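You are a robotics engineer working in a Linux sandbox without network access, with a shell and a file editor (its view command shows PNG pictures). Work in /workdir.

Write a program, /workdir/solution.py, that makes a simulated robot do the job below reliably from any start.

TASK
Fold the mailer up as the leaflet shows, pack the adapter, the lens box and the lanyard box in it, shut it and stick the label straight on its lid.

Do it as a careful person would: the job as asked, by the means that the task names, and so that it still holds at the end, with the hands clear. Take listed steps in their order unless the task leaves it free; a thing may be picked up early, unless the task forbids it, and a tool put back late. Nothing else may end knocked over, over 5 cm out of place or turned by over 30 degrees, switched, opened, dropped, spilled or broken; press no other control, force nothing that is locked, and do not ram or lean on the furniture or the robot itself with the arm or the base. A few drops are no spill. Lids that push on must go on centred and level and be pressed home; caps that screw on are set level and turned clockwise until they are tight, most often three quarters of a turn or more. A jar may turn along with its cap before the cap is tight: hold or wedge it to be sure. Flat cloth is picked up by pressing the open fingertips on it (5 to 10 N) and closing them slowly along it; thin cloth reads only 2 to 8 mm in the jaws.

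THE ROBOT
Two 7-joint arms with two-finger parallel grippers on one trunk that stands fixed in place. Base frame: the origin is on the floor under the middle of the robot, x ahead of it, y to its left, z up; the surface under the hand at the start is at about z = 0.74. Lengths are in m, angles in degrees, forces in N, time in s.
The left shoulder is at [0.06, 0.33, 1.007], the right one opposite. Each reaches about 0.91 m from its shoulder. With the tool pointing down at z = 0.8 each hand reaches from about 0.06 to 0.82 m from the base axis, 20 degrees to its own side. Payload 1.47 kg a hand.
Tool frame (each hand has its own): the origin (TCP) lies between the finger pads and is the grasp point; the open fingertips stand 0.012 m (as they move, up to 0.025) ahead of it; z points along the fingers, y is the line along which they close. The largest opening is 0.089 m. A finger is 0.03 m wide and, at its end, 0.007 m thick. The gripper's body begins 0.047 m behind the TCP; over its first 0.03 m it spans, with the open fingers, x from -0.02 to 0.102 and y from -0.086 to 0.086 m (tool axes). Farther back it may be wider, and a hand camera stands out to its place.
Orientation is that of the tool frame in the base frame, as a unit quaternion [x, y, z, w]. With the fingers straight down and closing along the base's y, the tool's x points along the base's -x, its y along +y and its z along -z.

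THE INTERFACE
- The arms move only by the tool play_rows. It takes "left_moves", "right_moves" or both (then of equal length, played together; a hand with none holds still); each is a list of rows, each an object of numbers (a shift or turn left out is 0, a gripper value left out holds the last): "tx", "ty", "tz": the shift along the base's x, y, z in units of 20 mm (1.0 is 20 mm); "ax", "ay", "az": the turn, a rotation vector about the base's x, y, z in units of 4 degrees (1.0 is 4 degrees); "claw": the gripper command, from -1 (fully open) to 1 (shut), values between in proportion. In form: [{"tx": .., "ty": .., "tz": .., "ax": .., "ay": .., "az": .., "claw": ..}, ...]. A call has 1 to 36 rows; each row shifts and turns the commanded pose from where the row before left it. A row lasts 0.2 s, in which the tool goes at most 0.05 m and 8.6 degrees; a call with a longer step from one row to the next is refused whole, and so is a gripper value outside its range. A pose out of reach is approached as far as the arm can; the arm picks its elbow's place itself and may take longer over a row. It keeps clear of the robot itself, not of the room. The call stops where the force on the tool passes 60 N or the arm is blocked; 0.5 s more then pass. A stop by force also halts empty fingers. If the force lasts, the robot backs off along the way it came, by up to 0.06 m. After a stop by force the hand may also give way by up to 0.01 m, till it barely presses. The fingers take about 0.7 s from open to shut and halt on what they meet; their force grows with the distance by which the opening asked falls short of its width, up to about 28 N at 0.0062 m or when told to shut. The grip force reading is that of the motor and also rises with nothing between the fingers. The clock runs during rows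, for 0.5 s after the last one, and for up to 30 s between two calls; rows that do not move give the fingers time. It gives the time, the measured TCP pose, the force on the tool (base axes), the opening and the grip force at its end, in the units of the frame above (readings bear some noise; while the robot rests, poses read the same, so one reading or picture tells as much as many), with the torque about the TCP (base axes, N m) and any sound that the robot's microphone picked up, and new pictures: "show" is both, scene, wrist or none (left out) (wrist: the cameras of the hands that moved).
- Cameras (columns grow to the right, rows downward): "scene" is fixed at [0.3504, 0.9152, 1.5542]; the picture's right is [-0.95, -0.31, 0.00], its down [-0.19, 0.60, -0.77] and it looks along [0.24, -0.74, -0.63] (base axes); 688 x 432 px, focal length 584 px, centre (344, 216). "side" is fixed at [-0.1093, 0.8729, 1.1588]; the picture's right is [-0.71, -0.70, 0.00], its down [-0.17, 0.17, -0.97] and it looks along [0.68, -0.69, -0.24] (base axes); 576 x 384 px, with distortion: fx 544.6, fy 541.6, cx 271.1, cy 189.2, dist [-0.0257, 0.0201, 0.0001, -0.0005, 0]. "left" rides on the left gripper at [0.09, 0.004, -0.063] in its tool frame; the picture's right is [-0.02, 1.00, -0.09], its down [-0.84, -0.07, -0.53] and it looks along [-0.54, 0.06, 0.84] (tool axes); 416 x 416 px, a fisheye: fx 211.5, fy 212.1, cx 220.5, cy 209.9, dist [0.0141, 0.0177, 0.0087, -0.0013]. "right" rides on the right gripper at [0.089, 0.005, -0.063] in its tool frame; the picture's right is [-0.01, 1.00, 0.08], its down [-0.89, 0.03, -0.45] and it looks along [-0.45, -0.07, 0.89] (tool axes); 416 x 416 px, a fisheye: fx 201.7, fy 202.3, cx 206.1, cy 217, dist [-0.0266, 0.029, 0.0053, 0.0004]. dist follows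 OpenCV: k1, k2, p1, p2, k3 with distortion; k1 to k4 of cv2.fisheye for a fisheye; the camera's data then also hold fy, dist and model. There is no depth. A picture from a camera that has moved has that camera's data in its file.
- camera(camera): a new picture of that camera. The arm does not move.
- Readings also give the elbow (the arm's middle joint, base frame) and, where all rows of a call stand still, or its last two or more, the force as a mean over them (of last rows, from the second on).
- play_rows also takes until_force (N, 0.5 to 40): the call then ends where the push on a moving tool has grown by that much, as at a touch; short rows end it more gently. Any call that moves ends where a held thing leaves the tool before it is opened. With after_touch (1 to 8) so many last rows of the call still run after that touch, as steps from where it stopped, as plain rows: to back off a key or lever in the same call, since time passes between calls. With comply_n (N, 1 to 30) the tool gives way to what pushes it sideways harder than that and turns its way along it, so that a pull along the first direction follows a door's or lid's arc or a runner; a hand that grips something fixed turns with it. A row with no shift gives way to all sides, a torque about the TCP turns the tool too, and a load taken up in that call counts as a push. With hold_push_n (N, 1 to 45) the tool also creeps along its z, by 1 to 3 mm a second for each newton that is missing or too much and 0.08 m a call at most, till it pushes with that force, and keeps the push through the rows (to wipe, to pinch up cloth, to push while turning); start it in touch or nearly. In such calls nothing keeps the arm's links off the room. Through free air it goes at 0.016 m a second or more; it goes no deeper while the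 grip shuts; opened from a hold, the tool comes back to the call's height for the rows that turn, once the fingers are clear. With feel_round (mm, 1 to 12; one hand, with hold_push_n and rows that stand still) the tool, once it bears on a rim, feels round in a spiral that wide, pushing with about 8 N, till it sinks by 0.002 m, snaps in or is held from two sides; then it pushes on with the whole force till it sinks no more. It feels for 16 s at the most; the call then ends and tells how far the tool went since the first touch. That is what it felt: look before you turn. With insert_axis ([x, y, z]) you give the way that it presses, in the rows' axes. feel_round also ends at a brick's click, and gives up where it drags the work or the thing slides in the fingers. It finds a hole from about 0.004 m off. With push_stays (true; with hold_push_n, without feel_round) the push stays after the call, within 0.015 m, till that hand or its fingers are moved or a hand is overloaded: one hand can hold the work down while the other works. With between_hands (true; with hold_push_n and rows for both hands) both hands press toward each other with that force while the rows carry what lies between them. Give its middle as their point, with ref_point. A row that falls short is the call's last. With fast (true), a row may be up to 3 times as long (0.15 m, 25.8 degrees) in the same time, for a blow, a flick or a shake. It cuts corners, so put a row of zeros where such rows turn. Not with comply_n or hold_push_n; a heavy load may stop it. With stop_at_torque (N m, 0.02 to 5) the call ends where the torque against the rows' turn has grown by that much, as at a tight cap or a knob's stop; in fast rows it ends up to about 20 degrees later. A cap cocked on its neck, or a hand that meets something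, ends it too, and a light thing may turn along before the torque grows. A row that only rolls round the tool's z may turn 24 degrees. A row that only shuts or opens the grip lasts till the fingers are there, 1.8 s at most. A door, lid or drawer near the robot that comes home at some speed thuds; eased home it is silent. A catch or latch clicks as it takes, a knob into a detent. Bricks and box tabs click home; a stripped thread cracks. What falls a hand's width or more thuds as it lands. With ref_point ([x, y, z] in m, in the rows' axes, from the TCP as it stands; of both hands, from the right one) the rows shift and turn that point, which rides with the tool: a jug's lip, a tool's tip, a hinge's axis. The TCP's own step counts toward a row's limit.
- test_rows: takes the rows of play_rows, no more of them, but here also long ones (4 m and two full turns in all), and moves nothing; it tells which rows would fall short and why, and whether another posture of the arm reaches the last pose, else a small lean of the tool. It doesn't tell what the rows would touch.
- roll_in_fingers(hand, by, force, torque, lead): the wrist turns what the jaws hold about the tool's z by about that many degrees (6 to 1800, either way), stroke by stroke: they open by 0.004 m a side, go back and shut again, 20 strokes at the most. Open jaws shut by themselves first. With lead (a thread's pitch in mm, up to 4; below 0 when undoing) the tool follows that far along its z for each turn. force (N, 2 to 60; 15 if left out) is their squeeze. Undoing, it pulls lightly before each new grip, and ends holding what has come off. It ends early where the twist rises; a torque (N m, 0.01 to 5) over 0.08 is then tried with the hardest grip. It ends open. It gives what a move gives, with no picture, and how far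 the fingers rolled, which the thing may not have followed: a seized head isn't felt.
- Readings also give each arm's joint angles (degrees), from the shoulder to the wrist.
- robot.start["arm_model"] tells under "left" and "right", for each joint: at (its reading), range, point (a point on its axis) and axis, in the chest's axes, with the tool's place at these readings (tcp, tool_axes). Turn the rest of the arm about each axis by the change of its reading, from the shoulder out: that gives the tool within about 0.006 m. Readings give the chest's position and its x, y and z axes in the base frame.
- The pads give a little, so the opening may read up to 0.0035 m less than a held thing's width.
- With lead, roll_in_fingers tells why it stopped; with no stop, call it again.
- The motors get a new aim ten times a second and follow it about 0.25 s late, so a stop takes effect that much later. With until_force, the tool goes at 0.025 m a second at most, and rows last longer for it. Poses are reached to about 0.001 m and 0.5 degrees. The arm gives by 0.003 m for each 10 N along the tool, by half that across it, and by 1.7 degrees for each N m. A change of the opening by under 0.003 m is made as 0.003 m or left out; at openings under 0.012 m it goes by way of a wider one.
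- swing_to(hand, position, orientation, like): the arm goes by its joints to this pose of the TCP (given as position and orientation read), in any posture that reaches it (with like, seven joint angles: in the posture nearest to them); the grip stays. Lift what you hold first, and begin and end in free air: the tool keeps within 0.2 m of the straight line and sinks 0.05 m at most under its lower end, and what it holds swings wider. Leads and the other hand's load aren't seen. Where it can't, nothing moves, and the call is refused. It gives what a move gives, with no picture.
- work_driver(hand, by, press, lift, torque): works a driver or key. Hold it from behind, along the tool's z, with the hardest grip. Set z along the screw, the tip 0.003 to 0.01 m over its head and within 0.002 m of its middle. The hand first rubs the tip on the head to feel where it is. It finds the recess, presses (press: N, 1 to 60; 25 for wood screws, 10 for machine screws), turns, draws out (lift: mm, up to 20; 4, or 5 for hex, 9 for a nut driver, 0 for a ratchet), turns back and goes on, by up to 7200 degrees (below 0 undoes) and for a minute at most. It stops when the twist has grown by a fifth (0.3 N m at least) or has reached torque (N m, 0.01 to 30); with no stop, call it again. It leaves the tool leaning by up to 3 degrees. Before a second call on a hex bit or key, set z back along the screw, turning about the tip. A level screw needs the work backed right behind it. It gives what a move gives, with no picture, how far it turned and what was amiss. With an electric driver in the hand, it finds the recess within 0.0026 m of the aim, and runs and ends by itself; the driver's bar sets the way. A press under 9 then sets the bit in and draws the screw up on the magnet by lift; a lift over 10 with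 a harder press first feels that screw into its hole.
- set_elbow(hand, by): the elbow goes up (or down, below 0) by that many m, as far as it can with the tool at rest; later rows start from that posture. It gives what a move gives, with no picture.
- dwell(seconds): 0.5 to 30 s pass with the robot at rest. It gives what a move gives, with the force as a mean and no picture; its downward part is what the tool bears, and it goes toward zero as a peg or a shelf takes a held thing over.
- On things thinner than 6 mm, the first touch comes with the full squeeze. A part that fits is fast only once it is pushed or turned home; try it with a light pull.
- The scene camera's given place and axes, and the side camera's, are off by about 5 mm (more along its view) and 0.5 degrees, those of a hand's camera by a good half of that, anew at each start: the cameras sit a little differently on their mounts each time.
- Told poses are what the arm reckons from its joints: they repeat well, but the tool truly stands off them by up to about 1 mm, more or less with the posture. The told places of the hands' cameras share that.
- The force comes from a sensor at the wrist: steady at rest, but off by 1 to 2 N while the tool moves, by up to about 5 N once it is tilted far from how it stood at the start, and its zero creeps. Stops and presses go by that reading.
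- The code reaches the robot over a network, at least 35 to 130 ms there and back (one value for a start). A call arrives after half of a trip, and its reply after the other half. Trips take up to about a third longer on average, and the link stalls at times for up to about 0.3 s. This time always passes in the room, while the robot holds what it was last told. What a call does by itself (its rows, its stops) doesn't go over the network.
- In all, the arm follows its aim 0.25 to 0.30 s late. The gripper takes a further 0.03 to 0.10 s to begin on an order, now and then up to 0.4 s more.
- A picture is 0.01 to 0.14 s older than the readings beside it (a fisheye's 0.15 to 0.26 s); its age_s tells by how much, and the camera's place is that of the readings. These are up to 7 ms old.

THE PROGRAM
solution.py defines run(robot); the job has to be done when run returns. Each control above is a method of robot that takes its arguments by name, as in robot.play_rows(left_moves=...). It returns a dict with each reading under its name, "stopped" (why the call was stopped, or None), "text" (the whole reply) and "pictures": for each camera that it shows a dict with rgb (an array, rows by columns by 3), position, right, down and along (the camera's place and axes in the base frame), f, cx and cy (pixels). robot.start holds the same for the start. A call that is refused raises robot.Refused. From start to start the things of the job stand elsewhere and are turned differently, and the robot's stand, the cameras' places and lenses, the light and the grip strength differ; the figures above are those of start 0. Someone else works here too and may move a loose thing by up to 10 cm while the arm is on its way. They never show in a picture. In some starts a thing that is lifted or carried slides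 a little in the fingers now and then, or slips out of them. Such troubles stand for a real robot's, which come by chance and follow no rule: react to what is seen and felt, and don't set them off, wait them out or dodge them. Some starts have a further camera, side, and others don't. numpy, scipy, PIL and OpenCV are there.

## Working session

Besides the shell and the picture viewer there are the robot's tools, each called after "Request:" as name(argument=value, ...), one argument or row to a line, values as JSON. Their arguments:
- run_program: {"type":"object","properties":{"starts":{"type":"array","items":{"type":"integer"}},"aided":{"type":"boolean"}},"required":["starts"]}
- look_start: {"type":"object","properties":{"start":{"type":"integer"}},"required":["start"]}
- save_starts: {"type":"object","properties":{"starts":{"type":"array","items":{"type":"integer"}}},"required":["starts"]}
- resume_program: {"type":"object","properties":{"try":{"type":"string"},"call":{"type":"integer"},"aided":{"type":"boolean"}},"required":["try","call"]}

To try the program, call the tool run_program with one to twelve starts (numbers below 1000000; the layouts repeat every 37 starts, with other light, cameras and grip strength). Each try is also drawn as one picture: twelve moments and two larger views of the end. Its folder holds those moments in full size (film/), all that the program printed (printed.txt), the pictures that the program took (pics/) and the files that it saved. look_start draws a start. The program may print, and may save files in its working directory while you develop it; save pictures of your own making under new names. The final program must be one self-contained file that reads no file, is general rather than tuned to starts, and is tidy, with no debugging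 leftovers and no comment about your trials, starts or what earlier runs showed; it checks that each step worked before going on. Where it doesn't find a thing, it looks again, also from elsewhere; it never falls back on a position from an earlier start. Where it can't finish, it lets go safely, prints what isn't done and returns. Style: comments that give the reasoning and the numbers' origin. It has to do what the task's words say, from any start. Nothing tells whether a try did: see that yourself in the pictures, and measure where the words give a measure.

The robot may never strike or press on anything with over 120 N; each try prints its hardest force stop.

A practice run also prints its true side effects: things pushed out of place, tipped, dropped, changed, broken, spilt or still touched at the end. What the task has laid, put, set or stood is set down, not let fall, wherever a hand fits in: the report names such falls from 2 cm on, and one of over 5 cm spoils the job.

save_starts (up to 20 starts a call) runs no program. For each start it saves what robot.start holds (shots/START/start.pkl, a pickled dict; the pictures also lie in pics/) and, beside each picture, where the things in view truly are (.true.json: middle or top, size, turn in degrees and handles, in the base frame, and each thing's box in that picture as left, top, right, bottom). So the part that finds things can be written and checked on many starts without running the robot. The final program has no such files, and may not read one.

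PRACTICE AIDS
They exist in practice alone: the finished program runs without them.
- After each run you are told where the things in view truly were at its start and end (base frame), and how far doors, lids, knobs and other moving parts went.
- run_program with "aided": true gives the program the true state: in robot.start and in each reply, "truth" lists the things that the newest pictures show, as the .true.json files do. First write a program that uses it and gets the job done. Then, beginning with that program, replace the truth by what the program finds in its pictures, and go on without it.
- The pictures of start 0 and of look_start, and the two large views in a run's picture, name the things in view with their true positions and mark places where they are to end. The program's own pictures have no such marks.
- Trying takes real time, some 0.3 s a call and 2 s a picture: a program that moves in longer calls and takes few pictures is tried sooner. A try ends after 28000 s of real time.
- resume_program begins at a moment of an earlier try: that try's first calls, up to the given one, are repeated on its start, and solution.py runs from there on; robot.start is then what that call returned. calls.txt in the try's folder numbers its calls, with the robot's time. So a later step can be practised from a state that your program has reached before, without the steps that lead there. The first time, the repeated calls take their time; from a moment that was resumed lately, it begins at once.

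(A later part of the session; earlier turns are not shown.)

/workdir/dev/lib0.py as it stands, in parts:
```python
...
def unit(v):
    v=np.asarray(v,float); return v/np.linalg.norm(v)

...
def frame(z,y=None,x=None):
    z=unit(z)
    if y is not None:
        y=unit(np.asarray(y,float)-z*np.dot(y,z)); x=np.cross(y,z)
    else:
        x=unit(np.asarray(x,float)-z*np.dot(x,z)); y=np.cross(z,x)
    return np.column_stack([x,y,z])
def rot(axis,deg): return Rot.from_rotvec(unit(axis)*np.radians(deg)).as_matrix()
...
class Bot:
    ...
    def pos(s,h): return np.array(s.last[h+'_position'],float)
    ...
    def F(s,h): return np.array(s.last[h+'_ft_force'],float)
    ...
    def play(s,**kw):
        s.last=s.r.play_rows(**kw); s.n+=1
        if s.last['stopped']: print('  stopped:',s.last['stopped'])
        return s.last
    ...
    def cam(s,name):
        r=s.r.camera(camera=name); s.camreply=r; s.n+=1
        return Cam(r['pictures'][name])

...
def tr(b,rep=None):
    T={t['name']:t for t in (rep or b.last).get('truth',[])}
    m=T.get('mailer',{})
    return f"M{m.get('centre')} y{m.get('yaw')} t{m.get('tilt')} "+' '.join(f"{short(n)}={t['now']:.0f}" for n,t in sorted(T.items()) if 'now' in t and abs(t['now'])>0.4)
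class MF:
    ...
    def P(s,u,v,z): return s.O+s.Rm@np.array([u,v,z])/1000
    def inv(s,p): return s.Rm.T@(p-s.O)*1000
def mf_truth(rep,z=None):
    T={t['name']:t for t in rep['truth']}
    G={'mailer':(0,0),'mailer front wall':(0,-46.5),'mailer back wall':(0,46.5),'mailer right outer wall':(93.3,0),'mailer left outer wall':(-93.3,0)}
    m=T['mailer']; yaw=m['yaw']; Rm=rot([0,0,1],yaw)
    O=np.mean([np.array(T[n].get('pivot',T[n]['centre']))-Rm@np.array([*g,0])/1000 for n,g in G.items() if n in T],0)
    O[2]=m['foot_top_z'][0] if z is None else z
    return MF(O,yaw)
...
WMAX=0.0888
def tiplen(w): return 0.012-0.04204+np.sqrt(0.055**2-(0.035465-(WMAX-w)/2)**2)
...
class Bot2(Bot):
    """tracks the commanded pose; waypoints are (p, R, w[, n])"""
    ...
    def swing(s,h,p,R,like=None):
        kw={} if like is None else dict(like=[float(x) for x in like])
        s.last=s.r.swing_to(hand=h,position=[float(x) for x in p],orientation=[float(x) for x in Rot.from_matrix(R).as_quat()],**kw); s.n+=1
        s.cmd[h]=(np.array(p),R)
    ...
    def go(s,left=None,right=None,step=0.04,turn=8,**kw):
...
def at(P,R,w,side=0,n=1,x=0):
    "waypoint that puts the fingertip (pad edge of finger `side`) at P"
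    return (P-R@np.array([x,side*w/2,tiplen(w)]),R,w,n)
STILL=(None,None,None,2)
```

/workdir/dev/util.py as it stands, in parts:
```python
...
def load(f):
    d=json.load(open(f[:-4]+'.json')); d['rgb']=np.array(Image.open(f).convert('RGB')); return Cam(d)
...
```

Request:
run_program(
  starts=[0],
  aided=true,
)

```text
start 0: the program ran to its end; ended at 99 s after 42 calls; force stops 0; side effects: wo box left side is still touched; picture: runs/005_start0/film.png
truly, at the start (base frame, m): mailer middle [0.585, -0.047, 0.741], turned -89.0 degrees; adapter middle [0.747, 0.438, 0.756], turned 23.0 degrees; mailer inside top [0.589, -0.047, 0.743], turned -89.0 degrees; lens box middle [0.664, 0.383, 0.754], turned 123.0 degrees; lanyard box middle [0.58, 0.317, 0.752], turned 15.0 degrees; label middle [0.601, -0.356, 0.815], turned -122.0 degrees; mailer front wall middle [0.509, -0.048, 0.741], turned to 0.0 degrees (shut 90.0, open 0.0); mailer right outer wall middle [0.586, -0.169, 0.741], turned to -0.0 degrees (shut 90.0, open 0.0); mailer right front ear middle [0.512, -0.158, 0.741], turned to -0.0 degrees (shut 90.0, open 0.0); mailer back wall middle [0.66, -0.045, 0.741], turned to -0.0 degrees (shut 90.0, open 0.0); mailer right wall top middle [0.587, -0.201, 0.741], turned to -0.0 degrees (shut 90.0, open 0.0); mailer right back ear middle [0.66, -0.155, 0.741], turned to 0.0 degrees (shut 90.0, open 0.0); mailer right inner wall middle [0.587, -0.233, 0.741], turned to -0.0 degrees (shut 90.0, open 0.0); mailer left front ear middle [0.509, 0.062, 0.741], turned to -0.0 degrees (shut 90.0, open 0.0); mailer left outer wall middle [0.583, 0.076, 0.741], turned to -0.0 degrees (shut 90.0, open 0.0); mailer lid middle [0.734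, -0.044, 0.741], turned to -0.0 degrees (shut 90.0, open 0.0)
truly, at the end (base frame, m): mailer middle [0.586, -0.047, 0.741], turned -89.0 degrees; adapter middle [0.747, 0.438, 0.756], turned 23.0 degrees; mailer inside top [0.59, -0.047, 0.743], turned -89.0 degrees; lens box middle [0.664, 0.383, 0.754], turned 123.0 degrees; lanyard box middle [0.58, 0.317, 0.752], turned 15.0 degrees; label middle [0.601, -0.356, 0.815], turned -122.0 degrees; mailer left outer wall middle [0.584, 0.076, 0.741], turned to -0.0 degrees (shut 90.0, open 0.0); mailer front wall middle [0.511, -0.048, 0.741], turned to 0.4 degrees (shut 90.0, open 0.0); mailer left wall top middle [0.583, 0.108, 0.741], turned to 0.4 degrees (shut 90.0, open 0.0); mailer left inner wall middle [0.583, 0.14, 0.741], turned to -0.0 degrees (shut 90.0, open 0.0); mailer left back ear middle [0.658, 0.065, 0.741], turned to 0.0 degrees (shut 90.0, open 0.0); mailer left front ear middle [0.51, 0.062, 0.741], turned to 0.0 degrees (shut 90.0, open 0.0); mailer right front ear middle [0.514, -0.158, 0.741], turned to -0.0 degrees (shut 90.0, open 0.0); mailer right outer wall middle [0.588, -0.169, 0.741], turned to -0.0 degrees (shut 90.0, open 0.0); mailer back wall middle [0.662, -0.045, 0.741], turned to -0.0 degrees (shut 90.0, open 0.0); mailer left lid wing middle [0.733, 0.059, 0.741], turned to 0.0 degrees (shut 90.0, open 0.0)
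truly, parts that move: mailer front wall turns from 90 (shut) to 0 (open) degrees: 0 at the start, 0 to 0.4 on the way, 0.4 at the end; mailer right outer wall turns from 90 (shut) to 0 (open) degrees: -0 at the start, -0 to -0 on the way, -0 at the end; mailer right front ear turns from 90 (shut) to 0 (open) degrees: -0 at the start, -0 to -0 on the way, -0 at the end; mailer back wall turns from 90 (shut) to 0 (open) degrees: -0 at the start, -0 to -0 on the way, -0 at the end; mailer right wall top turns from 90 (shut) to 0 (open) degrees: -0 at the start, -0 to -0 on the way, -0 at the end; mailer right back ear turns from 90 (shut) to 0 (open) degrees: 0 at the start, 0 to 0 on the way, -0 at the end; mailer right inner wall turns from 90 (shut) to 0 (open) degrees: -0 at the start, -0 to -0 on the way, -0 at the end; mailer left front ear turns from 90 (shut) to 0 (open) degrees: -0 at the start, -0 to -0 on the way, 0 at the end
, 0.741] y-89.0 t0 
17 50 L [-124.9    2.3    2.1] [-2.3 -8.4 30.4] R [ 10.6 -81.6  42. ] err [ 0.5 -0.4  0.5] [-0.3 -0.4  0.2] M[0.585, -0.047, 0.741] y-89.0 t0 
18 60 L [-124.9    2.3    2.2] [-2.  -8.3 30.6] R [ 10.2 -73.7  46.8] err [ 0.1 -0.3  0.3] [-0.1 -0.4 -0.2] M[0.585, -0.047, 0.741] y-89.0 t0 
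21 60 L [-124.9    2.3    2.1] [-1.3 -8.5 30.9] R [ 10.5 -72.4  43.1] err [ 0.5 -0.4 -0.1] [-0.  -0.1  0.2] M[0.585, -0.047, 0.741] y-89.0 t0 
22 rel L [-124.9    2.2    2.1] [-1.2 -8.2 30.5] R [  10.6 -106.1   43. ] err [ 0.6 -0.1 -0.2] [-0.1 -0.1  0. ] M[0.585, -0.047, 0.741] y-89.0 t0 
24 75 L [-124.9    2.2    2.2] [-1.2 -8.5 30.5] R [ 10.7 -61.   47.3] err [ 0.7 -0.6 -0.7] [ 0.1 -0.5 -0.3] M[0.585, -0.047, 0.741] y-89.0 t0 
25 rel L [-124.9    2.2    2.2] [-1.2 -8.2 30.4] R [  10.5 -106.    47.6] err [ 0.5  0.  -0.4] [ 0.   0.  -0.2] M[0.585, -0.047, 0.741] y-89.0 t0 
27 90 L [-124.9    2.3    2.2] [-1.1 -8.1 30.7] R [ 10.  -49.1  49. ] err [ 0.  -1.1 -0.6] [-0.2 -0.2  0. ] M[0.585, -0.047, 0.741] y-89.0 t0 
28 rel L [-124.9    2.3    2.2] [-1.  -8.  30.4] R [  10.3 -107.    48.9] err [ 0.3 -1.  -0.7] [-0.  -0.1 -0.2] M[0.585, -0.047, 0.741] y-89.0 t0 
30 100 L [-124.9    2.4    2.2] [-1.  -7.6 30.3] R [  9.5 -41.3  47.6] err [-0.5 -1.6 -1.3] [-0.2 -0.3 -0.1] M[0.586, -0.047, 0.741] y-89.0 t0 
31 rel L [-124.9    2.4    2.2] [-1.3 -7.6 30.3] R [  10.  -107.9   47.7] err [-0.  -1.9 -1.2] [ 0.2 -0.  -0.3] M[0.586, -0.047, 0.741] y-89.0 t0 
33 110 L [-124.9    2.5    2.2] [-0.9 -7.5 30.4] R [  9.9 -32.   46.2] err [-0.1 -0.4 -0.5] [ 0.1 -0.4 -0.3] M[0.586, -0.047, 0.741] y-89.0 t0 
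34 rel L [-124.9    2.5    2.1] [-0.9 -7.6 30.5] R [  10.5 -106.3   46.3] err [ 0.5 -0.3 -0.4] [-0.2 -0.1 -0.1] M[0.586, -0.047, 0.741] y-89.0 t0 
36 120 L [-124.9    2.5    2.1] [-1.  -7.4 30.5] R [ 10.1 -24.3  42.5] err [ 0.1 -0.3 -0.7] [-0.2 -0.4 -0.1] M[0.586, -0.047, 0.741] y-89.0 t0 
37 rel L [-124.9    2.6    2.1] [-0.9 -7.3 30.3] R [  10.  -105.7   43.1] err [ 0.   0.3 -0.1] [-0.2  0.2 -0.1] M[0.586, -0.047, 0.741] y-89.0 t0 
39 130 L [-124.9    2.6    2.1] [-1.1 -7.2 30.4] R [  9.8 -16.8  38.8] err [-0.2  0.4  0.4] [-0.1 -0.3 -0.2] M[0.586, -0.047, 0.741] y-89.0 t0 
40 rel L [-124.9    2.6    2.2] [-0.9 -7.1 30.7] R [  10.5 -105.3   39. ] err [0.4 0.7 0.6] [ 0.1  0.1 -0.1] M[0.586, -0.047, 0.741] y-89.0 t0 
41 10s L [-124.8    2.7    2.2] [-1.4 -6.6 29.9] R [  10.2 -105.4   20.6] err [0.2 0.6 0.5] [-0.  -0.4  0. ] M[0.586, -0.047, 0.741] y-89.0 t0 
107.05845785140991
```

```bash
cd /workdir; d=$(ls -d runs/* | tail -1); cat $d/printed.txt | head -16
```

```text
  stopped: stopped in row 7 (left hand): the force on the tool changed by as much as was asked; the commanded pose now lies on the row's line, as far along as the tool got
5 hold L [-125.1    1.8    2.2] [-1.  -8.3 29.6] R [  59.8 -158.3  181.8] err [-0.1 -1.  -0.1] [ 0.2 -0.3  0.1] M[0.585, -0.047, 0.741] y-89.0 t0 
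6 over L [-125.     2.     2.1] [-2.2 -9.  30.9] R [  10.1 -113.1    7.5] err [ 0.2 -1.1 -0.5] [ 0.1 -0.5 -0.2] M[0.585, -0.047, 0.741] y-89.0 t0 
7 table L [-125.     2.     2.1] [-2.6 -8.7 30.6] R [   9.9 -112.9    0.5] err [-0.  -0.8  1.5] [ 0.8 -0.6  2.8] M[0.585, -0.047, 0.741] y-89.0 t0 
8 slide L [-125.     2.     2.1] [-2.7 -8.8 30.7] R [   9.5 -108.7    0.4] err [-0.5 -1.6  1.3] [-0.3 -2.6  3.7] M[0.585, -0.047, 0.741] y-89.0 t0 
9 edge L [-125.     2.     2.1] [-2.4 -8.5 30.7] R [   9.3 -104.     0.3] err [-0.7 -0.9  1.2] [ 0.  -2.9  3.9] M[0.585, -0.047, 0.741] y-89.0 t0 
10 3 L [-124.9    2.1    2.1] [-2.6 -8.6 30.5] R [  10.4 -103.     3.1] err [ 0.3 -0.3  0.2] [-0.  -0.3  0. ] M[0.585, -0.047, 0.741] y-89.0 t0 
11 6 L [-124.9    2.1    2.1] [-2.1 -8.4 30.6] R [  10.1 -103.1    5.5] err [ 0.1 -0.6 -0.5] [-0.1 -0.5 -0.1] M[0.585, -0.047, 0.741] y-89.0 t0 
12 10 L [-124.9    2.2    2.1] [-2.3 -8.6 30.6] R [   9.9 -102.3   10. ] err [-0.2 -0.6  0.3] [-0.1 -0.1 -0.2] M[0.585, -0.047, 0.741] y-89.0 t0 
13 15 L [-124.9    2.2    2.1] [-2.3 -8.3 30.7] R [  10.3 -101.1   14.2] err [ 0.4 -0.8 -0.1] [-0.2 -0.2 -0.3] M[0.585, -0.047, 0.741] y-89.0 t0 
14 20 L [-124.9    2.2    2.1] [-2.3 -8.4 30.7] R [ 10.  -99.   19.3] err [ 0.1 -0.3  0.2] [-0.1 -0.6 -0.2] M[0.585, -0.047, 0.741] y-89.0 t0 
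15 30 L [-124.9    2.2    2.1] [-2.4 -8.4 30.6] R [ 10.  -94.8  28.2] err [ 0.1 -0.5  0.6] [-0.1 -0.2 -0.2] M[0.585, -0.047, 0.741] y-89.0 t0 
16 40 L [-124.9    2.2    2.1] [-2.4 -8.  30.3] R [ 10.4 -89.4  35.4] err [ 0.3 -1.1  0.3] [-0.2 -0.5  0. ] M[0.585, -0.047, 0.741] y-89.0 t0 
17 50 L [-124.9    2.3    2.1] [-2.3 -8.4 30.4] R [ 10.6 -81.6  42. ] err [ 0.5 -0.4  0.5] [-0.3 -0.4  0.2] M[0.585, -0.047, 0.741] y-89.0 t0 
18 60 L [-124.9    2.3    2.2] [-2.  -8.3 30.6] R [ 10.2 -73.7  46.8] err [ 0.1 -0.3  0.3] [-0.1 -0.4 -0.2] M[0.585, -0.047, 0.741] y-89.0 t0 
21 60 L [-124.9    2.3    2.1] [-1.3 -8.5 30.9] R [ 10.5 -72.4  43.1] err [ 0.5 -0.4 -0.1] [-0.  -0.1  0.2] M[0.585, -0.047, 0.741] y-89.0 t0 
```

```bash
cd /workdir/dev; cat >> lib0.py <<'E'
import builtins
def print(*a):
    with open('log.txt','a') as f: builtins.print(*a,file=f)
E
sed -i "s/if s.last\['stopped'\]: print('  stopped:',s.last\['stopped'\])/if s.last['stopped']: print('  stopped:',s.last['stopped'].replace('the force on the tool changed by as much as was asked; the commanded pose now lies on the row\\\\'s line, as far along as the tool got','touch'))\n        ex=[l for l in s.last['text'].split('\\\\n') if not l.startswith(('left','right','chest','clock','stopped'))]\n        if ex: print('  text:',ex)/" lib0.py
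cat > e2.py <<'E'
def run(robot):
    t0=time.time()
    b=Bot2(robot); M=mf_truth(robot.start)
    def tip(h,side=0): w=b.last[h+'_gripper_width']; return M.inv(b.pos(h)+b.R(h)@[0,side*w/2,tiplen(w)])
    def rep(s): print(b.n,s,b.last['clock'],'L',M.Rm.T@b.F('left'),'R',tip('right',1),M.Rm.T@b.F('right'),tr(b))
    def RR(t): return M.Rm@rot([1,0,0],t)@frame([0,0,-1],x=[1,0,0])
    U=30
    b.go(right=[at(M.P(U,-112,8),RR(5),WMAX,1)]); rep('over')
    b.go(right=[at(M.P(U,-109,-0.7),RR(5),WMAX,1),STILL],step=0.003); rep('table')
    b.go(right=[STILL]*3,hold_push_n=9,insert_axis=list(M.Rm[:,1])); rep('edge')
    for i in range(4):
        p,R=b.cmd['right']
        b.go(right=[(p+[0,0,0.004],R,None,4)],hold_push_n=6,insert_axis=list(M.Rm[:,1])); rep('up')
    b.cam('side');b.cam('right')
    print(time.time()-t0)
E
cat lib0.py e2.py > ../solution.py
```

```text
(no output)
```

Request:
resume_program(
  try="005_start0",
  call=6,
  aided=true,
)

```text
start 0: the program ran to its end; ended at 27 s after 9 calls; force stops 0; side effects: wo box front is still touched; wo box left side is still touched; picture: runs/006_start0/film.png
truly, at the start (base frame, m): mailer middle [0.585, -0.047, 0.741], turned -89.0 degrees; adapter middle [0.747, 0.438, 0.756], turned 23.0 degrees; mailer inside top [0.589, -0.047, 0.743], turned -89.0 degrees; lens box middle [0.664, 0.383, 0.754], turned 123.0 degrees; lanyard box middle [0.58, 0.317, 0.752], turned 15.0 degrees; label middle [0.601, -0.356, 0.815], turned -122.0 degrees; mailer front wall middle [0.509, -0.048, 0.741], turned to 0.0 degrees (shut 90.0, open 0.0); mailer right outer wall middle [0.586, -0.169, 0.741], turned to -0.0 degrees (shut 90.0, open 0.0); mailer right front ear middle [0.512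, -0.158, 0.741], turned to -0.0 degrees (shut 90.0, open 0.0); mailer back wall middle [0.66, -0.045, 0.741], turned to -0.0 degrees (shut 90.0, open 0.0); mailer right wall top middle [0.587, -0.201, 0.741], turned to -0.0 degrees (shut 90.0, open 0.0); mailer right back ear middle [0.66, -0.155, 0.741], turned to 0.0 degrees (shut 90.0, open 0.0); mailer right inner wall middle [0.587, -0.233, 0.741], turned to -0.0 degrees (shut 90.0, open 0.0); mailer left front ear middle [0.509, 0.062, 0.741], turned to -0.0 degrees (shut 90.0, open 0.0); mailer left outer wall middle [0.583, 0.076, 0.741], turned to -0.0 degrees (shut 90.0, open 0.0); mailer lid middle [0.734, -0.044, 0.741], turned to -0.0 degrees (shut 90.0, open 0.0)
truly, at the end (base frame, m): mailer middle [0.589, -0.046, 0.747], turned -88.0 degrees; adapter middle [0.747, 0.438, 0.756], turned 23.0 degrees; mailer inside top [0.593, -0.046, 0.748], turned -88.0 degrees; lens box middle [0.664, 0.383, 0.754], turned 123.0 degrees; lanyard box middle [0.58, 0.317, 0.752], turned 15.0 degrees; label middle [0.601, -0.356, 0.815], turned -122.0 degrees; mailer left outer wall middle [0.585, 0.076, 0.741], turned to 3.5 degrees (shut 90.0, open 0.0); mailer left wall top middle [0.584, 0.108, 0.741], turned to 0.3 degrees (shut 90.0, open 0.0); mailer front wall middle [0.514, -0.049, 0.75], turned to 5.1 degrees (shut 90.0, open 0.0); mailer left inner wall middle [0.583, 0.14, 0.741], turned to -0.0 degrees (shut 90.0, open 0.0); mailer left back ear middle [0.659, 0.066, 0.741], turned to 3.2 degrees (shut 90.0, open 0.0); mailer left front ear middle [0.512, 0.061, 0.744], turned to 2.8 degrees (shut 90.0, open 0.0); mailer right front ear middle [0.519, -0.158, 0.756], turned to 0.0 degrees (shut 90.0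, open 0.0); mailer right outer wall middle [0.594, -0.168, 0.755], turned to -0.0 degrees (shut 90.0, open 0.0); mailer right wall top middle [0.595, -0.201, 0.756], turned to -0.0 degrees (shut 90.0, open 0.0); mailer back wall middle [0.665, -0.044, 0.747], turned to 0.1 degrees (shut 90.0, open 0.0)
truly, parts that move: mailer front wall turns from 90 (shut) to 0 (open) degrees: 0 at the start, 0 to 5.1 on the way, 5.1 at the end; mailer right outer wall turns from 90 (shut) to 0 (open) degrees: -0 at the start, -0 to -0 on the way, -0 at the end; mailer right front ear turns from 90 (shut) to 0 (open) degrees: -0 at the start, -0 to -0 on the way, 0 at the end; mailer back wall turns from 90 (shut) to 0 (open) degrees: -0 at the start, -0 to 0.1 on the way, 0.1 at the end; mailer right wall top turns from 90 (shut) to 0 (open) degrees: -0 at the start, -0 to -0 on the way, -0 at the end; mailer right back ear turns from 90 (shut) to 0 (open) degrees: 0 at the start, 0 to 0 on the way, 0 at the end; mailer right inner wall turns from 90 (shut) to 0 (open) degrees: -0 at the start, -0 to -0 on the way, -0 at the end; mailer left front ear turns from 90 (shut) to 0 (open) degrees: -0 at the start, -0 to 2.8 on the way, 2.8 at the end
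```

```bash
cd /workdir; d=$(ls -d runs/* | tail -1); ls $d; cat $d/log.txt
```

```text
calls.txt
film
film.png
log.txt
pics
printed.txt
solution.py
1 over 18.2 L [-2.7 -9.  30.7] R [  30.  -111.     7.6] [-0.1 -0.2  0.1] M[0.585, -0.047, 0.741] y-89.0 t0 
2 table 20.0 L [-2.6 -9.  30.7] R [  29.2 -108.4    0.5] [ 0.7 -1.7  3.1] M[0.585, -0.047, 0.741] y-89.0 t0 
3 edge 21.8 L [-2.3 -7.4 30.2] R [  29.3 -102.9    0.4] [ 1.1 -6.9  5.5] M[0.586, -0.047, 0.741] y-89.0 t0 
4 up 23.1 L [-2.  -6.8 30. ] R [  29.7 -101.4    1.2] [ 0.2 -4.3 -0.5] M[0.587, -0.047, 0.741] y-89.0 t0 F=1
5 up 24.5 L [-0.8 -5.8 29.7] R [  30.1 -100.2    5. ] [ 0. -5. -1.] M[0.588, -0.046, 0.743] y-88.0 t1 F=3 LBE=1 LFE=1 LOW=1
6 up 25.9 L [-0.8 -5.6 29.7] R [ 30.1 -99.1   8.5] [ 1.  -4.8 -1. ] M[0.589, -0.046, 0.745] y-88.0 t2 F=4 LBE=2 LFE=2 LOW=2
7 up 27.3 L [-0.6 -5.4 29.4] R [ 29.8 -98.8  12. ] [ 0.3 -6.5 -1.3] M[0.589, -0.046, 0.747] y-88.0 t4 F=5 LBE=3 LFE=3 LOW=4
18.15553092956543
```

```bash
cd /workdir/dev; cat > e2.py <<'E'
def run(robot):
    t0=time.time()
    b=Bot2(robot); M=mf_truth(robot.start)
    def tip(h,side=0): w=b.last[h+'_gripper_width']; return M.inv(b.pos(h)+b.R(h)@[0,side*w/2,tiplen(w)])
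    def rep(s): print(b.n,s,b.last['clock'],'L',M.Rm.T@b.F('left'),'R',tip('right',1),M.Rm.T@b.F('right'),tr(b))
    RL=M.Rm@rot([0,1,0],-20)@frame([0,0,-1],x=[-1,0,0])
    def RR(t): return M.Rm@rot([1,0,0],t)@frame([0,0,-1],x=[1,0,0])
    b.swing('right',M.P(60,-70,150),RR(5),like=[20,20,0,90,0,70,120])
    b.swing('left',M.P(-150,0,150),RL,like=[-40,20,0,90,0,70,100])
    print(b.last['left_joint angles'])
    b.go(left=[at(M.P(-60,0,18),RL,0.06,n=5)])
    b.go(left=[at(M.P(-60,0,-2),RL,0.06)],step=0.002,until_force=4)
    b.go(left=[STILL]*2,hold_push_n=30,push_stays=True,insert_axis=[0,0,-1]); rep('hold')
    U=30
    b.go(right=[at(M.P(U,-112,100),RR(5),WMAX,1),at(M.P(U,-112,8),RR(5),WMAX,1),at(M.P(U,-109,-0.7),RR(5),WMAX,1,3),STILL]); rep('table')
    V=list(M.Rm[:,1])
    b.go(right=[STILL]*3,hold_push_n=9,insert_axis=V); rep('edge')
    for i in range(4):
        p,R=b.cmd['right']
        b.go(right=[(p+[0,0,0.009],R,None,4)],hold_push_n=6,insert_axis=V); rep('up')
    b.cam('side');b.cam('left')
    for a in (60,75,90,100,110,120,130):
        A=np.radians(a); z=min(45,50*np.sin(A))
        v=-48-z/np.tan(A) if a>90 else -48-58*np.cos(A)
        if a<=60: v=max(v,tip('right',1)[1])
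        if a==100: b.go(left=[at(M.P(-60,0,15),RL,0.06,n=2),at(M.P(-60,20,15),RL,0.02,n=3),at(M.P(-60,20,1),RL,0.02,n=4)])
        b.go(right=[at(M.P(U,v,z),RR(0),WMAX,1),STILL,STILL],step=0.008); rep(a)
        b.go(right=[at(M.P(U,max(v-45,-106),z),RR(0),WMAX,1),STILL],step=0.015); rep('rel')
    b.last=robot.dwell(seconds=8); rep('8s')
    print(time.time()-t0)
E
cat lib0.py e2.py > ../solution.py
```

```text
(no output)
```

Request:
run_program(
  starts=[0],
  aided=true,
)

```text
start 0: the program ran to its end; ended at 65 s after 29 calls; force stops 0; side effects: wo box is still touched; picture: runs/007_start0/film.png
truly, at the start (base frame, m): mailer middle [0.585, -0.047, 0.741], turned -89.0 degrees; adapter middle [0.747, 0.438, 0.756], turned 23.0 degrees; mailer inside top [0.589, -0.047, 0.743], turned -89.0 degrees; lens box middle [0.664, 0.383, 0.754], turned 123.0 degrees; lanyard box middle [0.58, 0.317, 0.752], turned 15.0 degrees; label middle [0.601, -0.356, 0.815], turned -122.0 degrees; mailer front wall middle [0.509, -0.048, 0.741], turned to 0.0 degrees (shut 90.0, open 0.0); mailer right outer wall middle [0.586, -0.169, 0.741], turned to -0.0 degrees (shut 90.0, open 0.0); mailer right front ear middle [0.512, -0.158, 0.741], turned to -0.0 degrees (shut 90.0, open 0.0); mailer back wall middle [0.66, -0.045, 0.741], turned to -0.0 degrees (shut 90.0, open 0.0); mailer right wall top middle [0.587, -0.201, 0.741], turned to -0.0 degrees (shut 90.0, open 0.0); mailer right back ear middle [0.66, -0.155, 0.741], turned to 0.0 degrees (shut 90.0, open 0.0); mailer right inner wall middle [0.587, -0.233, 0.741], turned to -0.0 degrees (shut 90.0, open 0.0); mailer left front ear middle [0.509, 0.062, 0.741], turned to -0.0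 degrees (shut 90.0, open 0.0); mailer left outer wall middle [0.583, 0.076, 0.741], turned to -0.0 degrees (shut 90.0, open 0.0); mailer lid middle [0.734, -0.044, 0.741], turned to -0.0 degrees (shut 90.0, open 0.0)
truly, at the end (base frame, m): mailer middle [0.598, -0.05, 0.741], turned -89.0 degrees; adapter middle [0.747, 0.438, 0.756], turned 23.0 degrees; mailer inside top [0.602, -0.05, 0.743], turned -89.0 degrees; lens box middle [0.664, 0.383, 0.754], turned 123.0 degrees; lanyard box middle [0.58, 0.317, 0.752], turned 15.0 degrees; label middle [0.601, -0.356, 0.815], turned -122.0 degrees; mailer left outer wall middle [0.597, 0.073, 0.741], turned to 0.0 degrees (shut 90.0, open 0.0); mailer front wall middle [0.523, -0.051, 0.741], turned to 0.5 degrees (shut 90.0, open 0.0); mailer left back ear middle [0.671, 0.061, 0.741], turned to 0.1 degrees (shut 90.0, open 0.0); mailer left wall top middle [0.597, 0.105, 0.741], turned to -0.0 degrees (shut 90.0, open 0.0); mailer left front ear middle [0.523, 0.059, 0.741], turned to 0.0 degrees (shut 90.0, open 0.0); mailer back wall middle [0.674, -0.049, 0.741], turned to 0.0 degrees (shut 90.0, open 0.0); mailer right front ear middle [0.526, -0.161, 0.741], turned to 0.0 degrees (shut 90.0, open 0.0); mailer right outer wall middle [0.6, -0.172, 0.741], turned to 0.1 degrees (shut 90.0, open 0.0); mailer left inner wall middle [0.596, 0.137, 0.741], turned to -0.0 degrees (shut 90.0, open 0.0); mailer right wall top middle [0.6, -0.205, 0.741], turned to -0.0 degrees (shut 90.0, open 0.0)
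truly, parts that move: mailer front wall turns from 90 (shut) to 0 (open) degrees: 0 at the start, 0 to 4.6 on the way, 0.5 at the end; mailer right outer wall turns from 90 (shut) to 0 (open) degrees: -0 at the start, -0 to 0.1 on the way, 0.1 at the end; mailer right front ear turns from 90 (shut) to 0 (open) degrees: -0 at the start, -0 to -0 on the way, 0 at the end; mailer back wall turns from 90 (shut) to 0 (open) degrees: -0 at the start, -0 to -0 on the way, 0 at the end; mailer right wall top turns from 90 (shut) to 0 (open) degrees: -0 at the start, -0 to -0 on the way, -0 at the end; mailer right back ear turns from 90 (shut) to 0 (open) degrees: 0 at the start, 0 to 0 on the way, 0 at the end; mailer right inner wall turns from 90 (shut) to 0 (open) degrees: -0 at the start, -0 to -0 on the way, -0 at the end; mailer left front ear turns from 90 (shut) to 0 (open) degrees: -0 at the start, -0 to -0 on the way, 0 at the end
```

```bash
cd /workdir; d=$(ls -d runs/* | tail -1); cat $d/log.txt
```

```text
[-9.5, 21.7, 30.1, 108.7, 11.4, 46.3, 101.7]
  stopped: stopped in row 8 (left hand): touch
5 hold 13.4 L [-5.9 -7.7 28.1] R [  59.9 -113.5  134.4] [-0.2 -0.5  0.1] M[0.585, -0.047, 0.741] y-89.0 t0 
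6 table 16.0 L [-5.3 -7.8 29.7] R [  29.7 -109.6    0.4] [ 1.  -0.5  2.1] M[0.586, -0.047, 0.741] y-89.0 t0 
7 edge 17.8 L [-4.9 -6.9 29. ] R [  29.8 -102.3    0.2] [ 1.8 -6.7  5.2] M[0.587, -0.047, 0.741] y-89.0 t0 
8 up 19.2 L [-4.6 -6.3 28.5] R [ 30.7 -99.8   5.4] [ 0.  -3.7 -1.5] M[0.588, -0.047, 0.741] y-88.0 t0 F=5
9 up 20.6 L [-4.5 -6.5 28.5] R [ 30.4 -91.6  17.1] [-0.3 -0.5  0. ] M[0.589, -0.047, 0.741] y-88.0 t0 F=0
10 up 22.0 L [-4.3 -6.5 28.6] R [ 30.4 -82.6  26.3] [-0.1 -0.4  0. ] M[0.589, -0.047, 0.741] y-88.0 t0 F=0
11 up 23.4 L [-4.3 -6.5 28.4] R [ 30.6 -73.7  34.5] [-0.3 -0.3 -0.2] M[0.589, -0.048, 0.741] y-88.0 t0 F=0
14 60 25.6 L [-4.4 -7.  30.5] R [ 30.3 -74.1  42.7] [-0.  -0.4  0.1] M[0.589, -0.048, 0.741] y-88.0 t0 F=0
15 rel 27.2 L [-4.6 -6.8 30.4] R [  30.2 -106.3   42.6] [ 0.1 -0.1  0.1] M[0.589, -0.048, 0.741] y-88.0 t0 F=0
16 75 29.8 L [-4.3 -6.9 30.3] R [ 30.3 -62.7  45.2] [-0.  -0.3 -0.1] M[0.589, -0.048, 0.741] y-88.0 t0 F=0
17 rel 31.4 L [-4.2 -6.6 30.3] R [  30.6 -105.8   44.9] [-0.1 -0.2  0.1] M[0.589, -0.048, 0.741] y-88.0 t0 F=0
18 90 34.4 L [-4.3 -6.9 30.3] R [ 30.5 -48.2  44.7] [-0.2 -0.3 -0.1] M[0.589, -0.048, 0.741] y-88.0 t0 F=0
19 rel 36.0 L [-4.1 -6.5 30.3] R [ 30.6 -93.   44.5] [-0.  -0.3  0. ] M[0.589, -0.048, 0.741] y-88.0 t0 F=0
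21 100 42.0 L [ -5.5 -13.7  39.1] R [ 31.3 -39.1  44. ] [-0.1 -0.3  0.2] M[0.597, -0.049, 0.741] y-89.0 t0 F=0
22 rel 43.6 L [ -5.3 -13.4  38.8] R [ 31.7 -84.5  44.2] [-0.  -0.2 -0.1] M[0.597, -0.049, 0.741] y-89.0 t0 F=0
23 110 46.4 L [ -5.5 -13.5  38.7] R [ 31.5 -31.2  44.1] [-0.1 -0.4  0.1] M[0.597, -0.049, 0.741] y-89.0 t0 F=0
24 rel 48.0 L [ -5.3 -13.2  38.6] R [ 31.5 -76.4  43.9] [-0.  -0.2 -0.1] M[0.597, -0.049, 0.741] y-89.0 t0 F=0
25 120 50.8 L [ -5.4 -13.   38.6] R [ 31.9 -22.5  42.8] [-0.  -0.1 -0.1] M[0.598, -0.049, 0.741] y-89.0 t0 F=0
26 rel 52.4 L [ -5.1 -12.8  38.4] R [ 32.1 -67.4  42.6] [ 0.1 -0.3 -0.1] M[0.598, -0.05, 0.741] y-89.0 t0 F=0
27 130 55.2 L [ -5.  -12.6  38.3] R [ 32.4 -16.   37.7] [ 0.1 -0.3  0. ] M[0.598, -0.05, 0.741] y-89.0 t0 F=0
28 rel 56.8 L [ -4.9 -12.4  37.9] R [ 32.7 -60.5  38. ] [ 0.1 -0.1  0. ] M[0.598, -0.05, 0.741] y-89.0 t0 F=0
28 8s 65.4 L [ -4.6 -11.6  38. ] R [ 32.4 -60.4  37.5] [ 0.1 -0.1 -0.3] M[0.598, -0.05, 0.741] y-89.0 t0 F=0
75.73679256439209
```

```bash
cd /workdir/dev; cat >> lib0.py <<'E'

class Arm:
    def __init__(s,start,h):
        m=start['arm_model'][h]; s.q0=np.array(m['at']); s.lim=np.array(m['range']); c=np.array(start['chest position'])
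        s.pt=np.array(m['point'])+c; s.ax=np.array([unit(a) for a in m['axis']]); s.tcp=np.array(m['tcp'])+c
        u,_,vt=np.linalg.svd(np.array(m['tool_axes']).T); s.R0=u@vt
    def fk(s,q):
        R=np.eye(3);t=np.zeros(3);pts=[];axs=[]
        Q=Rot.from_rotvec(s.ax*np.radians(np.asarray(q)-s.q0)[:,None]).as_matrix()
        for i in range(7):
            pts.append(R@s.pt[i]+t);axs.append(R@s.ax[i])
            t=t+R@(s.pt[i]-Q[i]@s.pt[i]);R=R@Q[i]
        return R@s.tcp+t,R@s.R0,np.array(pts),np.array(axs)
    def jac(s,q,tip=(0,0,0)):
        p,R,pts,axs=s.fk(q); return np.vstack([np.cross(axs,p+R@np.asarray(tip)-pts).T,axs.T])
    def ik(s,p,R,q):
        q=np.array(q,float)
        for _ in range(60):
            p1,R1,pts,axs=s.fk(q); e=np.r_[p-p1,0.3*Rot.from_matrix(R@R1.T).as_rotvec()]
            if np.linalg.norm(e)<1e-4: break
            J=np.vstack([np.cross(axs,p1-pts).T,0.3*axs.T]); d=np.degrees(J.T@np.linalg.solve(J@J.T+1e-4*np.eye(6),e))
            q+=d*min(1,15/np.abs(d).max())
        return q,np.linalg.norm(e)
E
cat > e3.py <<'E'
def run(robot):
    b=Bot2(robot); M=mf_truth(robot.start); D=[]
    def rec(h,w): D.append((h,w,b.cmd[h],{k:v for k,v in b.last.items() if k not in('pictures','truth')}))
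    for h,P,R,like in (('right',[0.5,-0.27,0.74],M.Rm@frame([0,0,-1],x=[-1,0,0]),[0,20,0,90,0,70,-90]),('left',[0.76,0.2,0.74],M.Rm@frame([0,0,-1],x=[-1,0,0]),[-20,20,0,90,0,70,100])):
        P=np.array(P); b.swing(h,P+[0,0,0.15],R,like); w=0.04
        b.go(**{h:[at(P+[0,0,0.01],R,w,n=4),STILL]}); rec(h,w)
        for d in ([-1,0,-4],[-3,0,-8],[-4,0,-12],[-6,0,-12],[-2,0,-12],[-4,0,-12],[-4,3,-12],[-4,-3,-12],[-4,0,-12],[-2,0,-6],[0,0,5]):
            b.go(**{h:[at(P+np.array(d)/1000,R,w,n=2),STILL]},step=0.004); rec(h,w); print(d,(b.pos(h)-b.cmd[h][0])*1000,b.F(h))
        b.go(**{h:[at(P+[0,0,0.2],R,w,n=4)]})
    pickle.dump((robot.start['arm_model'],robot.start['chest position'],D),open('cal.pkl','wb'))
E
cat lib0.py e3.py > ../solution.py
```

```text
(no output)
```

Request:
run_program(
  starts=[0],
  aided=true,
)

```text
start 0: the program ran to its end; ended at 45 s after 28 calls; force stops 0; side effects: none; picture: runs/008_start0/film.png
truly, at the start (base frame, m): mailer middle [0.585, -0.047, 0.741], turned -89.0 degrees; adapter middle [0.747, 0.438, 0.756], turned 23.0 degrees; mailer inside top [0.589, -0.047, 0.743], turned -89.0 degrees; lens box middle [0.664, 0.383, 0.754], turned 123.0 degrees; lanyard box middle [0.58, 0.317, 0.752], turned 15.0 degrees; label middle [0.601, -0.356, 0.815], turned -122.0 degrees; mailer front wall middle [0.509, -0.048, 0.741], turned to 0.0 degrees (shut 90.0, open 0.0); mailer right outer wall middle [0.586, -0.169, 0.741], turned to -0.0 degrees (shut 90.0, open 0.0); mailer right front ear middle [0.512, -0.158, 0.741], turned to -0.0 degrees (shut 90.0, open 0.0); mailer back wall middle [0.66, -0.045, 0.741], turned to -0.0 degrees (shut 90.0, open 0.0); mailer right wall top middle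 [0.587, -0.201, 0.741], turned to -0.0 degrees (shut 90.0, open 0.0); mailer right back ear middle [0.66, -0.155, 0.741], turned to 0.0 degrees (shut 90.0, open 0.0); mailer right inner wall middle [0.587, -0.233, 0.741], turned to -0.0 degrees (shut 90.0, open 0.0); mailer left front ear middle [0.509, 0.062, 0.741], turned to -0.0 degrees (shut 90.0, open 0.0); mailer left outer wall middle [0.583, 0.076, 0.741], turned to -0.0 degrees (shut 90.0, open 0.0); mailer lid middle [0.734, -0.044, 0.741], turned to -0.0 degrees (shut 90.0, open 0.0)
truly, at the end (base frame, m): mailer middle [0.585, -0.047, 0.741], turned -89.0 degrees; adapter middle [0.747, 0.438, 0.756], turned 23.0 degrees; mailer inside top [0.589, -0.047, 0.743], turned -89.0 degrees; lens box middle [0.664, 0.383, 0.754], turned 123.0 degrees; lanyard box middle [0.58, 0.317, 0.752], turned 15.0 degrees; label middle [0.601, -0.356, 0.815], turned -122.0 degrees; mailer left lid wing middle [0.732, 0.059, 0.741], turned to 0.0 degrees (shut 90.0, open 0.0); mailer left back ear middle [0.657, 0.065, 0.741], turned to 0.0 degrees (shut 90.0, open 0.0); mailer right inner wall middle [0.587, -0.233, 0.741], turned to -0.0 degrees (shut 90.0, open 0.0); mailer left inner wall middle [0.582, 0.14, 0.741], turned to -0.0 degrees (shut 90.0, open 0.0); mailer right wall top middle [0.587, -0.201, 0.741], turned to -0.0 degrees (shut 90.0, open 0.0); picking tray middle [0.68, 0.379, 0.745], turned 121.0 degrees; mailer right front ear middle [0.512, -0.158, 0.741], turned to -0.0 degrees (shut 90.0, open 0.0); mailer left wall top middle [0.582, 0.108, 0.741], turned to -0.0 degrees (shut 90.0, open 0.0); mailer right outer wall middle [0.586, -0.169, 0.741], turned to -0.0 degrees (shut 90.0, open 0.0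); label feeder middle [0.646, -0.384, 0.777], turned -122.0 degrees
truly, parts that move: mailer front wall turns from 90 (shut) to 0 (open) degrees: 0 at the start, 0 to 0 on the way, 0 at the end; mailer right outer wall turns from 90 (shut) to 0 (open) degrees: -0 at the start, -0 to -0 on the way, -0 at the end; mailer right front ear turns from 90 (shut) to 0 (open) degrees: -0 at the start, -0 to -0 on the way, -0 at the end; mailer back wall turns from 90 (shut) to 0 (open) degrees: -0 at the start, -0 to -0 on the way, -0 at the end; mailer right wall top turns from 90 (shut) to 0 (open) degrees: -0 at the start, -0 to -0 on the way, -0 at the end; mailer right back ear turns from 90 (shut) to 0 (open) degrees: 0 at the start, 0 to 0 on the way, 0 at the end; mailer right inner wall turns from 90 (shut) to 0 (open) degrees: -0 at the start, -0 to -0 on the way, -0 at the end; mailer left front ear turns from 90 (shut) to 0 (open) degrees: -0 at the start, -0 to -0 on the way, -0 at the end
```

```bash
cd /workdir; d=$(ls -d runs/* | tail -1); cat > dev/t.py <<'E'
from lib0 import *
from builtins import print
import sys
from scipy.optimize import nnls
am,c,D=pickle.load(open(sys.argv[1],'rb'))
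st={'arm_model':am,'chest position':c}
A=[];y=[];Fs=[]
for h,w,cmd,r in D:
    arm=Arm(st,h); q=r[h+'_joint angles']; J=arm.jac(q); W=np.r_[r[h+'_ft_force'],r[h+'_ft_torque']]
    A.append(J[:3]*(J.T@W)); y.append(np.array(r[h+'_position'])-cmd[0]); Fs.append(W[:3])
print('fk err',(arm.fk(q)[0]-r[h+'_position'])*1000)
k,_=nnls(np.vstack(A),np.hstack(y)); print(1/np.maximum(k,1e-6))
k0=1/np.array([1500,1500,1000,1000,1000,800,800.]); a=np.vstack(A)@k0; s=a@np.hstack(y)/(a@a); print(s)
for a,b,f in zip(A,y,Fs): print(f,b*1000,a@k*1000,a@k0*s*1000)
E
python3 dev/t.py $d/cal.pkl
```

```text
fk err [-0.1 -1.4 -0.3]
[    648.      479.  1000000.  1000000.      106.1 1000000.  1000000. ]
1.834431814924772
[-0.1 -0.1  0.1] [-0.1 -0.4 -0.3] [ 0. -0.  0.] [-0.  -0.1  0. ]
[-0.9  0.3  6.9] [1.2 0.  4. ] [1.4 0.2 2.6] [2.4 0.5 2.5]
[-2.1 -0.9 15. ] [3.1 0.  7.9] [3.  0.  5.5] [5.1 0.2 5.1]
[-3.2 -1.  20.6] [ 4.1  0.  11.8] [4.1 0.1 7.4] [6.7 0.4 6.9]
[-3.  -0.9 20.8] [ 4.6 -0.1 11.3] [4.2 0.2 7.5] [7.  0.5 7.1]
[-7.6 -1.8 24.4] [ 2.7 -0.2 11.9] [4.4 0.1 7.9] [5.2 0.1 6.3]
[-4.2 -1.  23.2] [ 4.4 -0.2 12. ] [4.5 0.2 8.1] [6.9 0.5 7.4]
[-4.  -5.8 23.3] [ 4.3 -3.2 12. ] [ 4.7 -1.3  8.1] [ 7.1 -2.6  7.2]
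[-3.3  2.3 22.3] [ 3.9  3.  12.1] [4.3 1.2 8. ] [7.1 2.7 7.5]
[-3.8 -0.9 22.6] [ 4.   0.  12.1] [4.4 0.2 8. ] [6.9 0.6 7.3]
[-1.   0.7  2.1] [0. 0. 0.] [0.3 0.3 0.7] [0.3 0.6 0.5]
[-0.2  0.2 -0.4] [ 0.2 -0.3 -0.7] [-0.1  0.1 -0.2] [-0.3  0.1 -0.2]
[0.2 0.  0. ] [-0.6  0.1  0.3] [0. 0. 0.] [0. 0. 0.]
[-1.1  0.9  5. ] [0.2 0.2 3.6] [1.6 0.3 4.5] [1.7 0.3 3.8]
[-0.7  1.4  9.8] [1.7 0.2 7.6] [3.2 0.4 9.3] [4.  0.4 8.1]
[-2.8  1.7 14. ] [ 2.1  0.2 11.6] [ 4.3  0.  12.7] [ 5.1  0.1 10.8]
[-0.2  2.  13.2] [ 3.3  0.2 11.5] [ 4.4  0.6 12.7] [ 5.9  0.8 11.4]
[-2.   1.3 13.3] [ 1.   0.3 11.6] [ 4.1 -0.2 12.2] [ 4.8 -0.2 10.4]
[-1.8  1.2 14.1] [ 2.3  0.1 11.7] [ 4.4 -0.5 13.1] [ 5.4 -0.4 11.3]
[-1.  -0.9 13.9] [ 2.  -2.8 11.7] [ 4.2 -2.8 13.5] [ 5.5 -2.7 11.8]
[-3.2  4.4 15. ] [ 2.2  3.1 11.8] [ 4.9  2.9 13.2] [ 5.5  3.  11.1]
[-1.8  2.4 14.1] [ 2.   0.1 11.7] [ 4.5  0.8 13. ] [ 5.5  0.9 11.3]
[-0.5  1.   7.6] [0.5 0.1 5.9] [2.5 0.2 7.1] [3.  0.2 6.2]
[-0.2  0.1 -0.3] [ 0.2  0.  -0.1] [-0.1  0.1 -0.3] [-0.2  0.1 -0.3]
```

```bash
cd /workdir; d=$(ls -d runs/* | tail -1); cat > dev/t.py <<'E'
from lib0 import *
from builtins import print
import sys
from scipy.optimize import nnls
am,c,D=pickle.load(open(sys.argv[1],'rb'))
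st={'arm_model':am,'chest position':c}
A=[];y=[];Fs=[]
for h,w,cmd,r in D:
    arm=Arm(st,h); q=r[h+'_joint angles']; J=arm.jac(q); W=np.r_[r[h+'_ft_force'],r[h+'_ft_torque']]
    A.append(J[:3]*(J.T@W)); y.append(np.array(r[h+'_position'])-cmd[0]-W[:3]*[1.5e-4,1.5e-4,3e-4]); Fs.append((W[:3],W[3:]*10,np.degrees((Rot.from_quat(r[h+'_orientation'])*Rot.from_matrix(cmd[1]).inv()).as_rotvec())))
k,_=nnls(np.vstack(A),np.hstack(y)); print(1/np.maximum(k,1e-6))
k0=1/np.array([1500,1500,1000,1000,1000,800,800.]); a=np.vstack(A)@k0; s=a@np.hstack(y)/(a@a); print(s)
for a,b,f in zip(A,y,Fs): print(*f,b*1000,a@k*1000,a@k0*s*1000)
E
python3 dev/t.py $d/cal.pkl
```

```text
[    499.8    1147.3   15354.3     890.3     786.5 1000000.  1000000. ]
1.1909132740203388
[-0.1 -0.1  0.1] [ 0.  -0.1  0. ] [ 0.1  0.2 -0.2] [-0.1 -0.4 -0.4] [ 0. -0.  0.] [-0. -0.  0.]
[-0.9  0.3  6.9] [-0.6  0.7 -0.3] [ 0.   0.  -0.2] [ 1.3 -0.   1.9] [1.5 0.3 1.6] [1.6 0.4 1.6]
[-2.1 -0.9 15. ] [-0.9  2.2  0. ] [ 0.   0.  -0.2] [3.4 0.1 3.4] [3.2 0.1 3.4] [3.3 0.1 3.3]
[-3.2 -1.  20.6] [-0.7  3.1 -0.1] [ 0.   0.  -0.2] [4.6 0.1 5.6] [4.2 0.2 4.6] [4.4 0.3 4.5]
[-3.  -0.9 20.8] [-0.2  3.1 -0.1] [ 0.  -0.2 -0.2] [5. 0. 5.] [4.3 0.3 4.7] [4.5 0.3 4.6]
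[-7.6 -1.8 24.4] [-0.8  4.4 -0.1] [ 0.   0.  -0.2] [3.8 0.1 4.5] [3.6 0.  4.4] [3.4 0.1 4.1]
[-4.2 -1.  23.2] [-0.7  5.1 -0.1] [ 0.  -0.2 -0.2] [ 5. -0.  5.] [4.4 0.3 5. ] [4.5 0.3 4.8]
[-4.  -5.8 23.3] [-0.7  5.2  1.2] [-0.1 -0.1 -0.2] [ 4.9 -2.3  5. ] [ 4.6 -1.6  4.9] [ 4.6 -1.7  4.7]
[-3.3  2.3 22.3] [-0.5  5.1 -1. ] [ 0.  -0.2 -0.2] [4.4 2.7 5.4] [4.4 1.5 5. ] [4.6 1.7 4.9]
[-3.8 -0.9 22.6] [-0.8  4.8 -0.2] [ 0.  -0.2 -0.2] [4.6 0.1 5.3] [4.4 0.3 4.9] [4.5 0.4 4.7]
[-1.   0.7  2.1] [ 0.1 -0.2  0. ] [0. 0. 0.] [ 0.1 -0.1 -0.6] [0.2 0.4 0.4] [0.2 0.4 0.3]
[-0.2  0.2 -0.4] [-0.4 -0.2 -0.1] [ 0.2 -0.3 -0.2] [ 0.2 -0.3 -0.6] [-0.2  0.1 -0.1] [-0.2  0.1 -0.2]
[0.2 0.  0. ] [0.  0.3 0. ] [-0.2 -0.   0.1] [-0.6  0.1  0.3] [0. 0. 0.] [0. 0. 0.]
[-1.1  0.9  5. ] [ 0.   1.2 -0.1] [ 0.  0. -0.] [0.4 0.1 2.1] [1.1 0.2 2.5] [1.1 0.2 2.4]
[-0.7  1.4  9.8] [ 0.6  2.1 -0.3] [ 0.  -0.2 -0. ] [ 1.8 -0.   4.6] [2.4 0.1 5.2] [2.6 0.2 5.2]
[-2.8  1.7 14. ] [0.8 2.7 0.1] [ 0.  -0.3 -0. ] [ 2.5 -0.1  7.4] [ 3.1 -0.4  7.1] [3.3 0.1 7. ]
[-0.2  2.  13.2] [0.4 1.9 0. ] [ 0.  -0.6 -0. ] [ 3.3 -0.1  7.5] [3.4 0.3 7.3] [3.8 0.5 7.4]
[-2.   1.3 13.3] [0.6 4.1 0.3] [ 0.  -0.2 -0. ] [1.3 0.1 7.6] [ 3.  -0.5  6.8] [ 3.1 -0.1  6.7]
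[-1.8  1.2 14.1] [0.7 3.2 0. ] [ 0.  -0.3 -0. ] [ 2.6 -0.1  7.4] [ 3.2 -0.8  7.4] [ 3.5 -0.3  7.4]
[-1.  -0.9 13.9] [0.7 2.8 0.6] [-0.1 -0.4 -0. ] [ 2.2 -2.7  7.5] [ 3.1 -3.   7.8] [ 3.5 -1.8  7.7]
[-3.2  4.4 15. ] [ 0.3  3.3 -0.4] [ 0.  -0.3 -0. ] [2.7 2.4 7.3] [3.6 2.4 7.1] [3.6 1.9 7.2]
[-1.8  2.4 14.1] [ 0.5  2.8 -0.3] [ 0.  -0.3 -0. ] [ 2.3 -0.3  7.4] [3.4 0.4 7.3] [3.6 0.6 7.3]
[-0.5  1.   7.6] [ 0.4  2.1 -0.2] [ 0.  -0.2 -0. ] [ 0.6 -0.1  3.6] [ 1.8 -0.   4. ] [2.  0.1 4. ]
[-0.2  0.1 -0.3] [-0.1 -0.3  0.1] [-0.2 -0.  -0. ] [ 0.2 -0.  -0. ] [-0.1  0.1 -0.2] [-0.1  0.1 -0.2]
```

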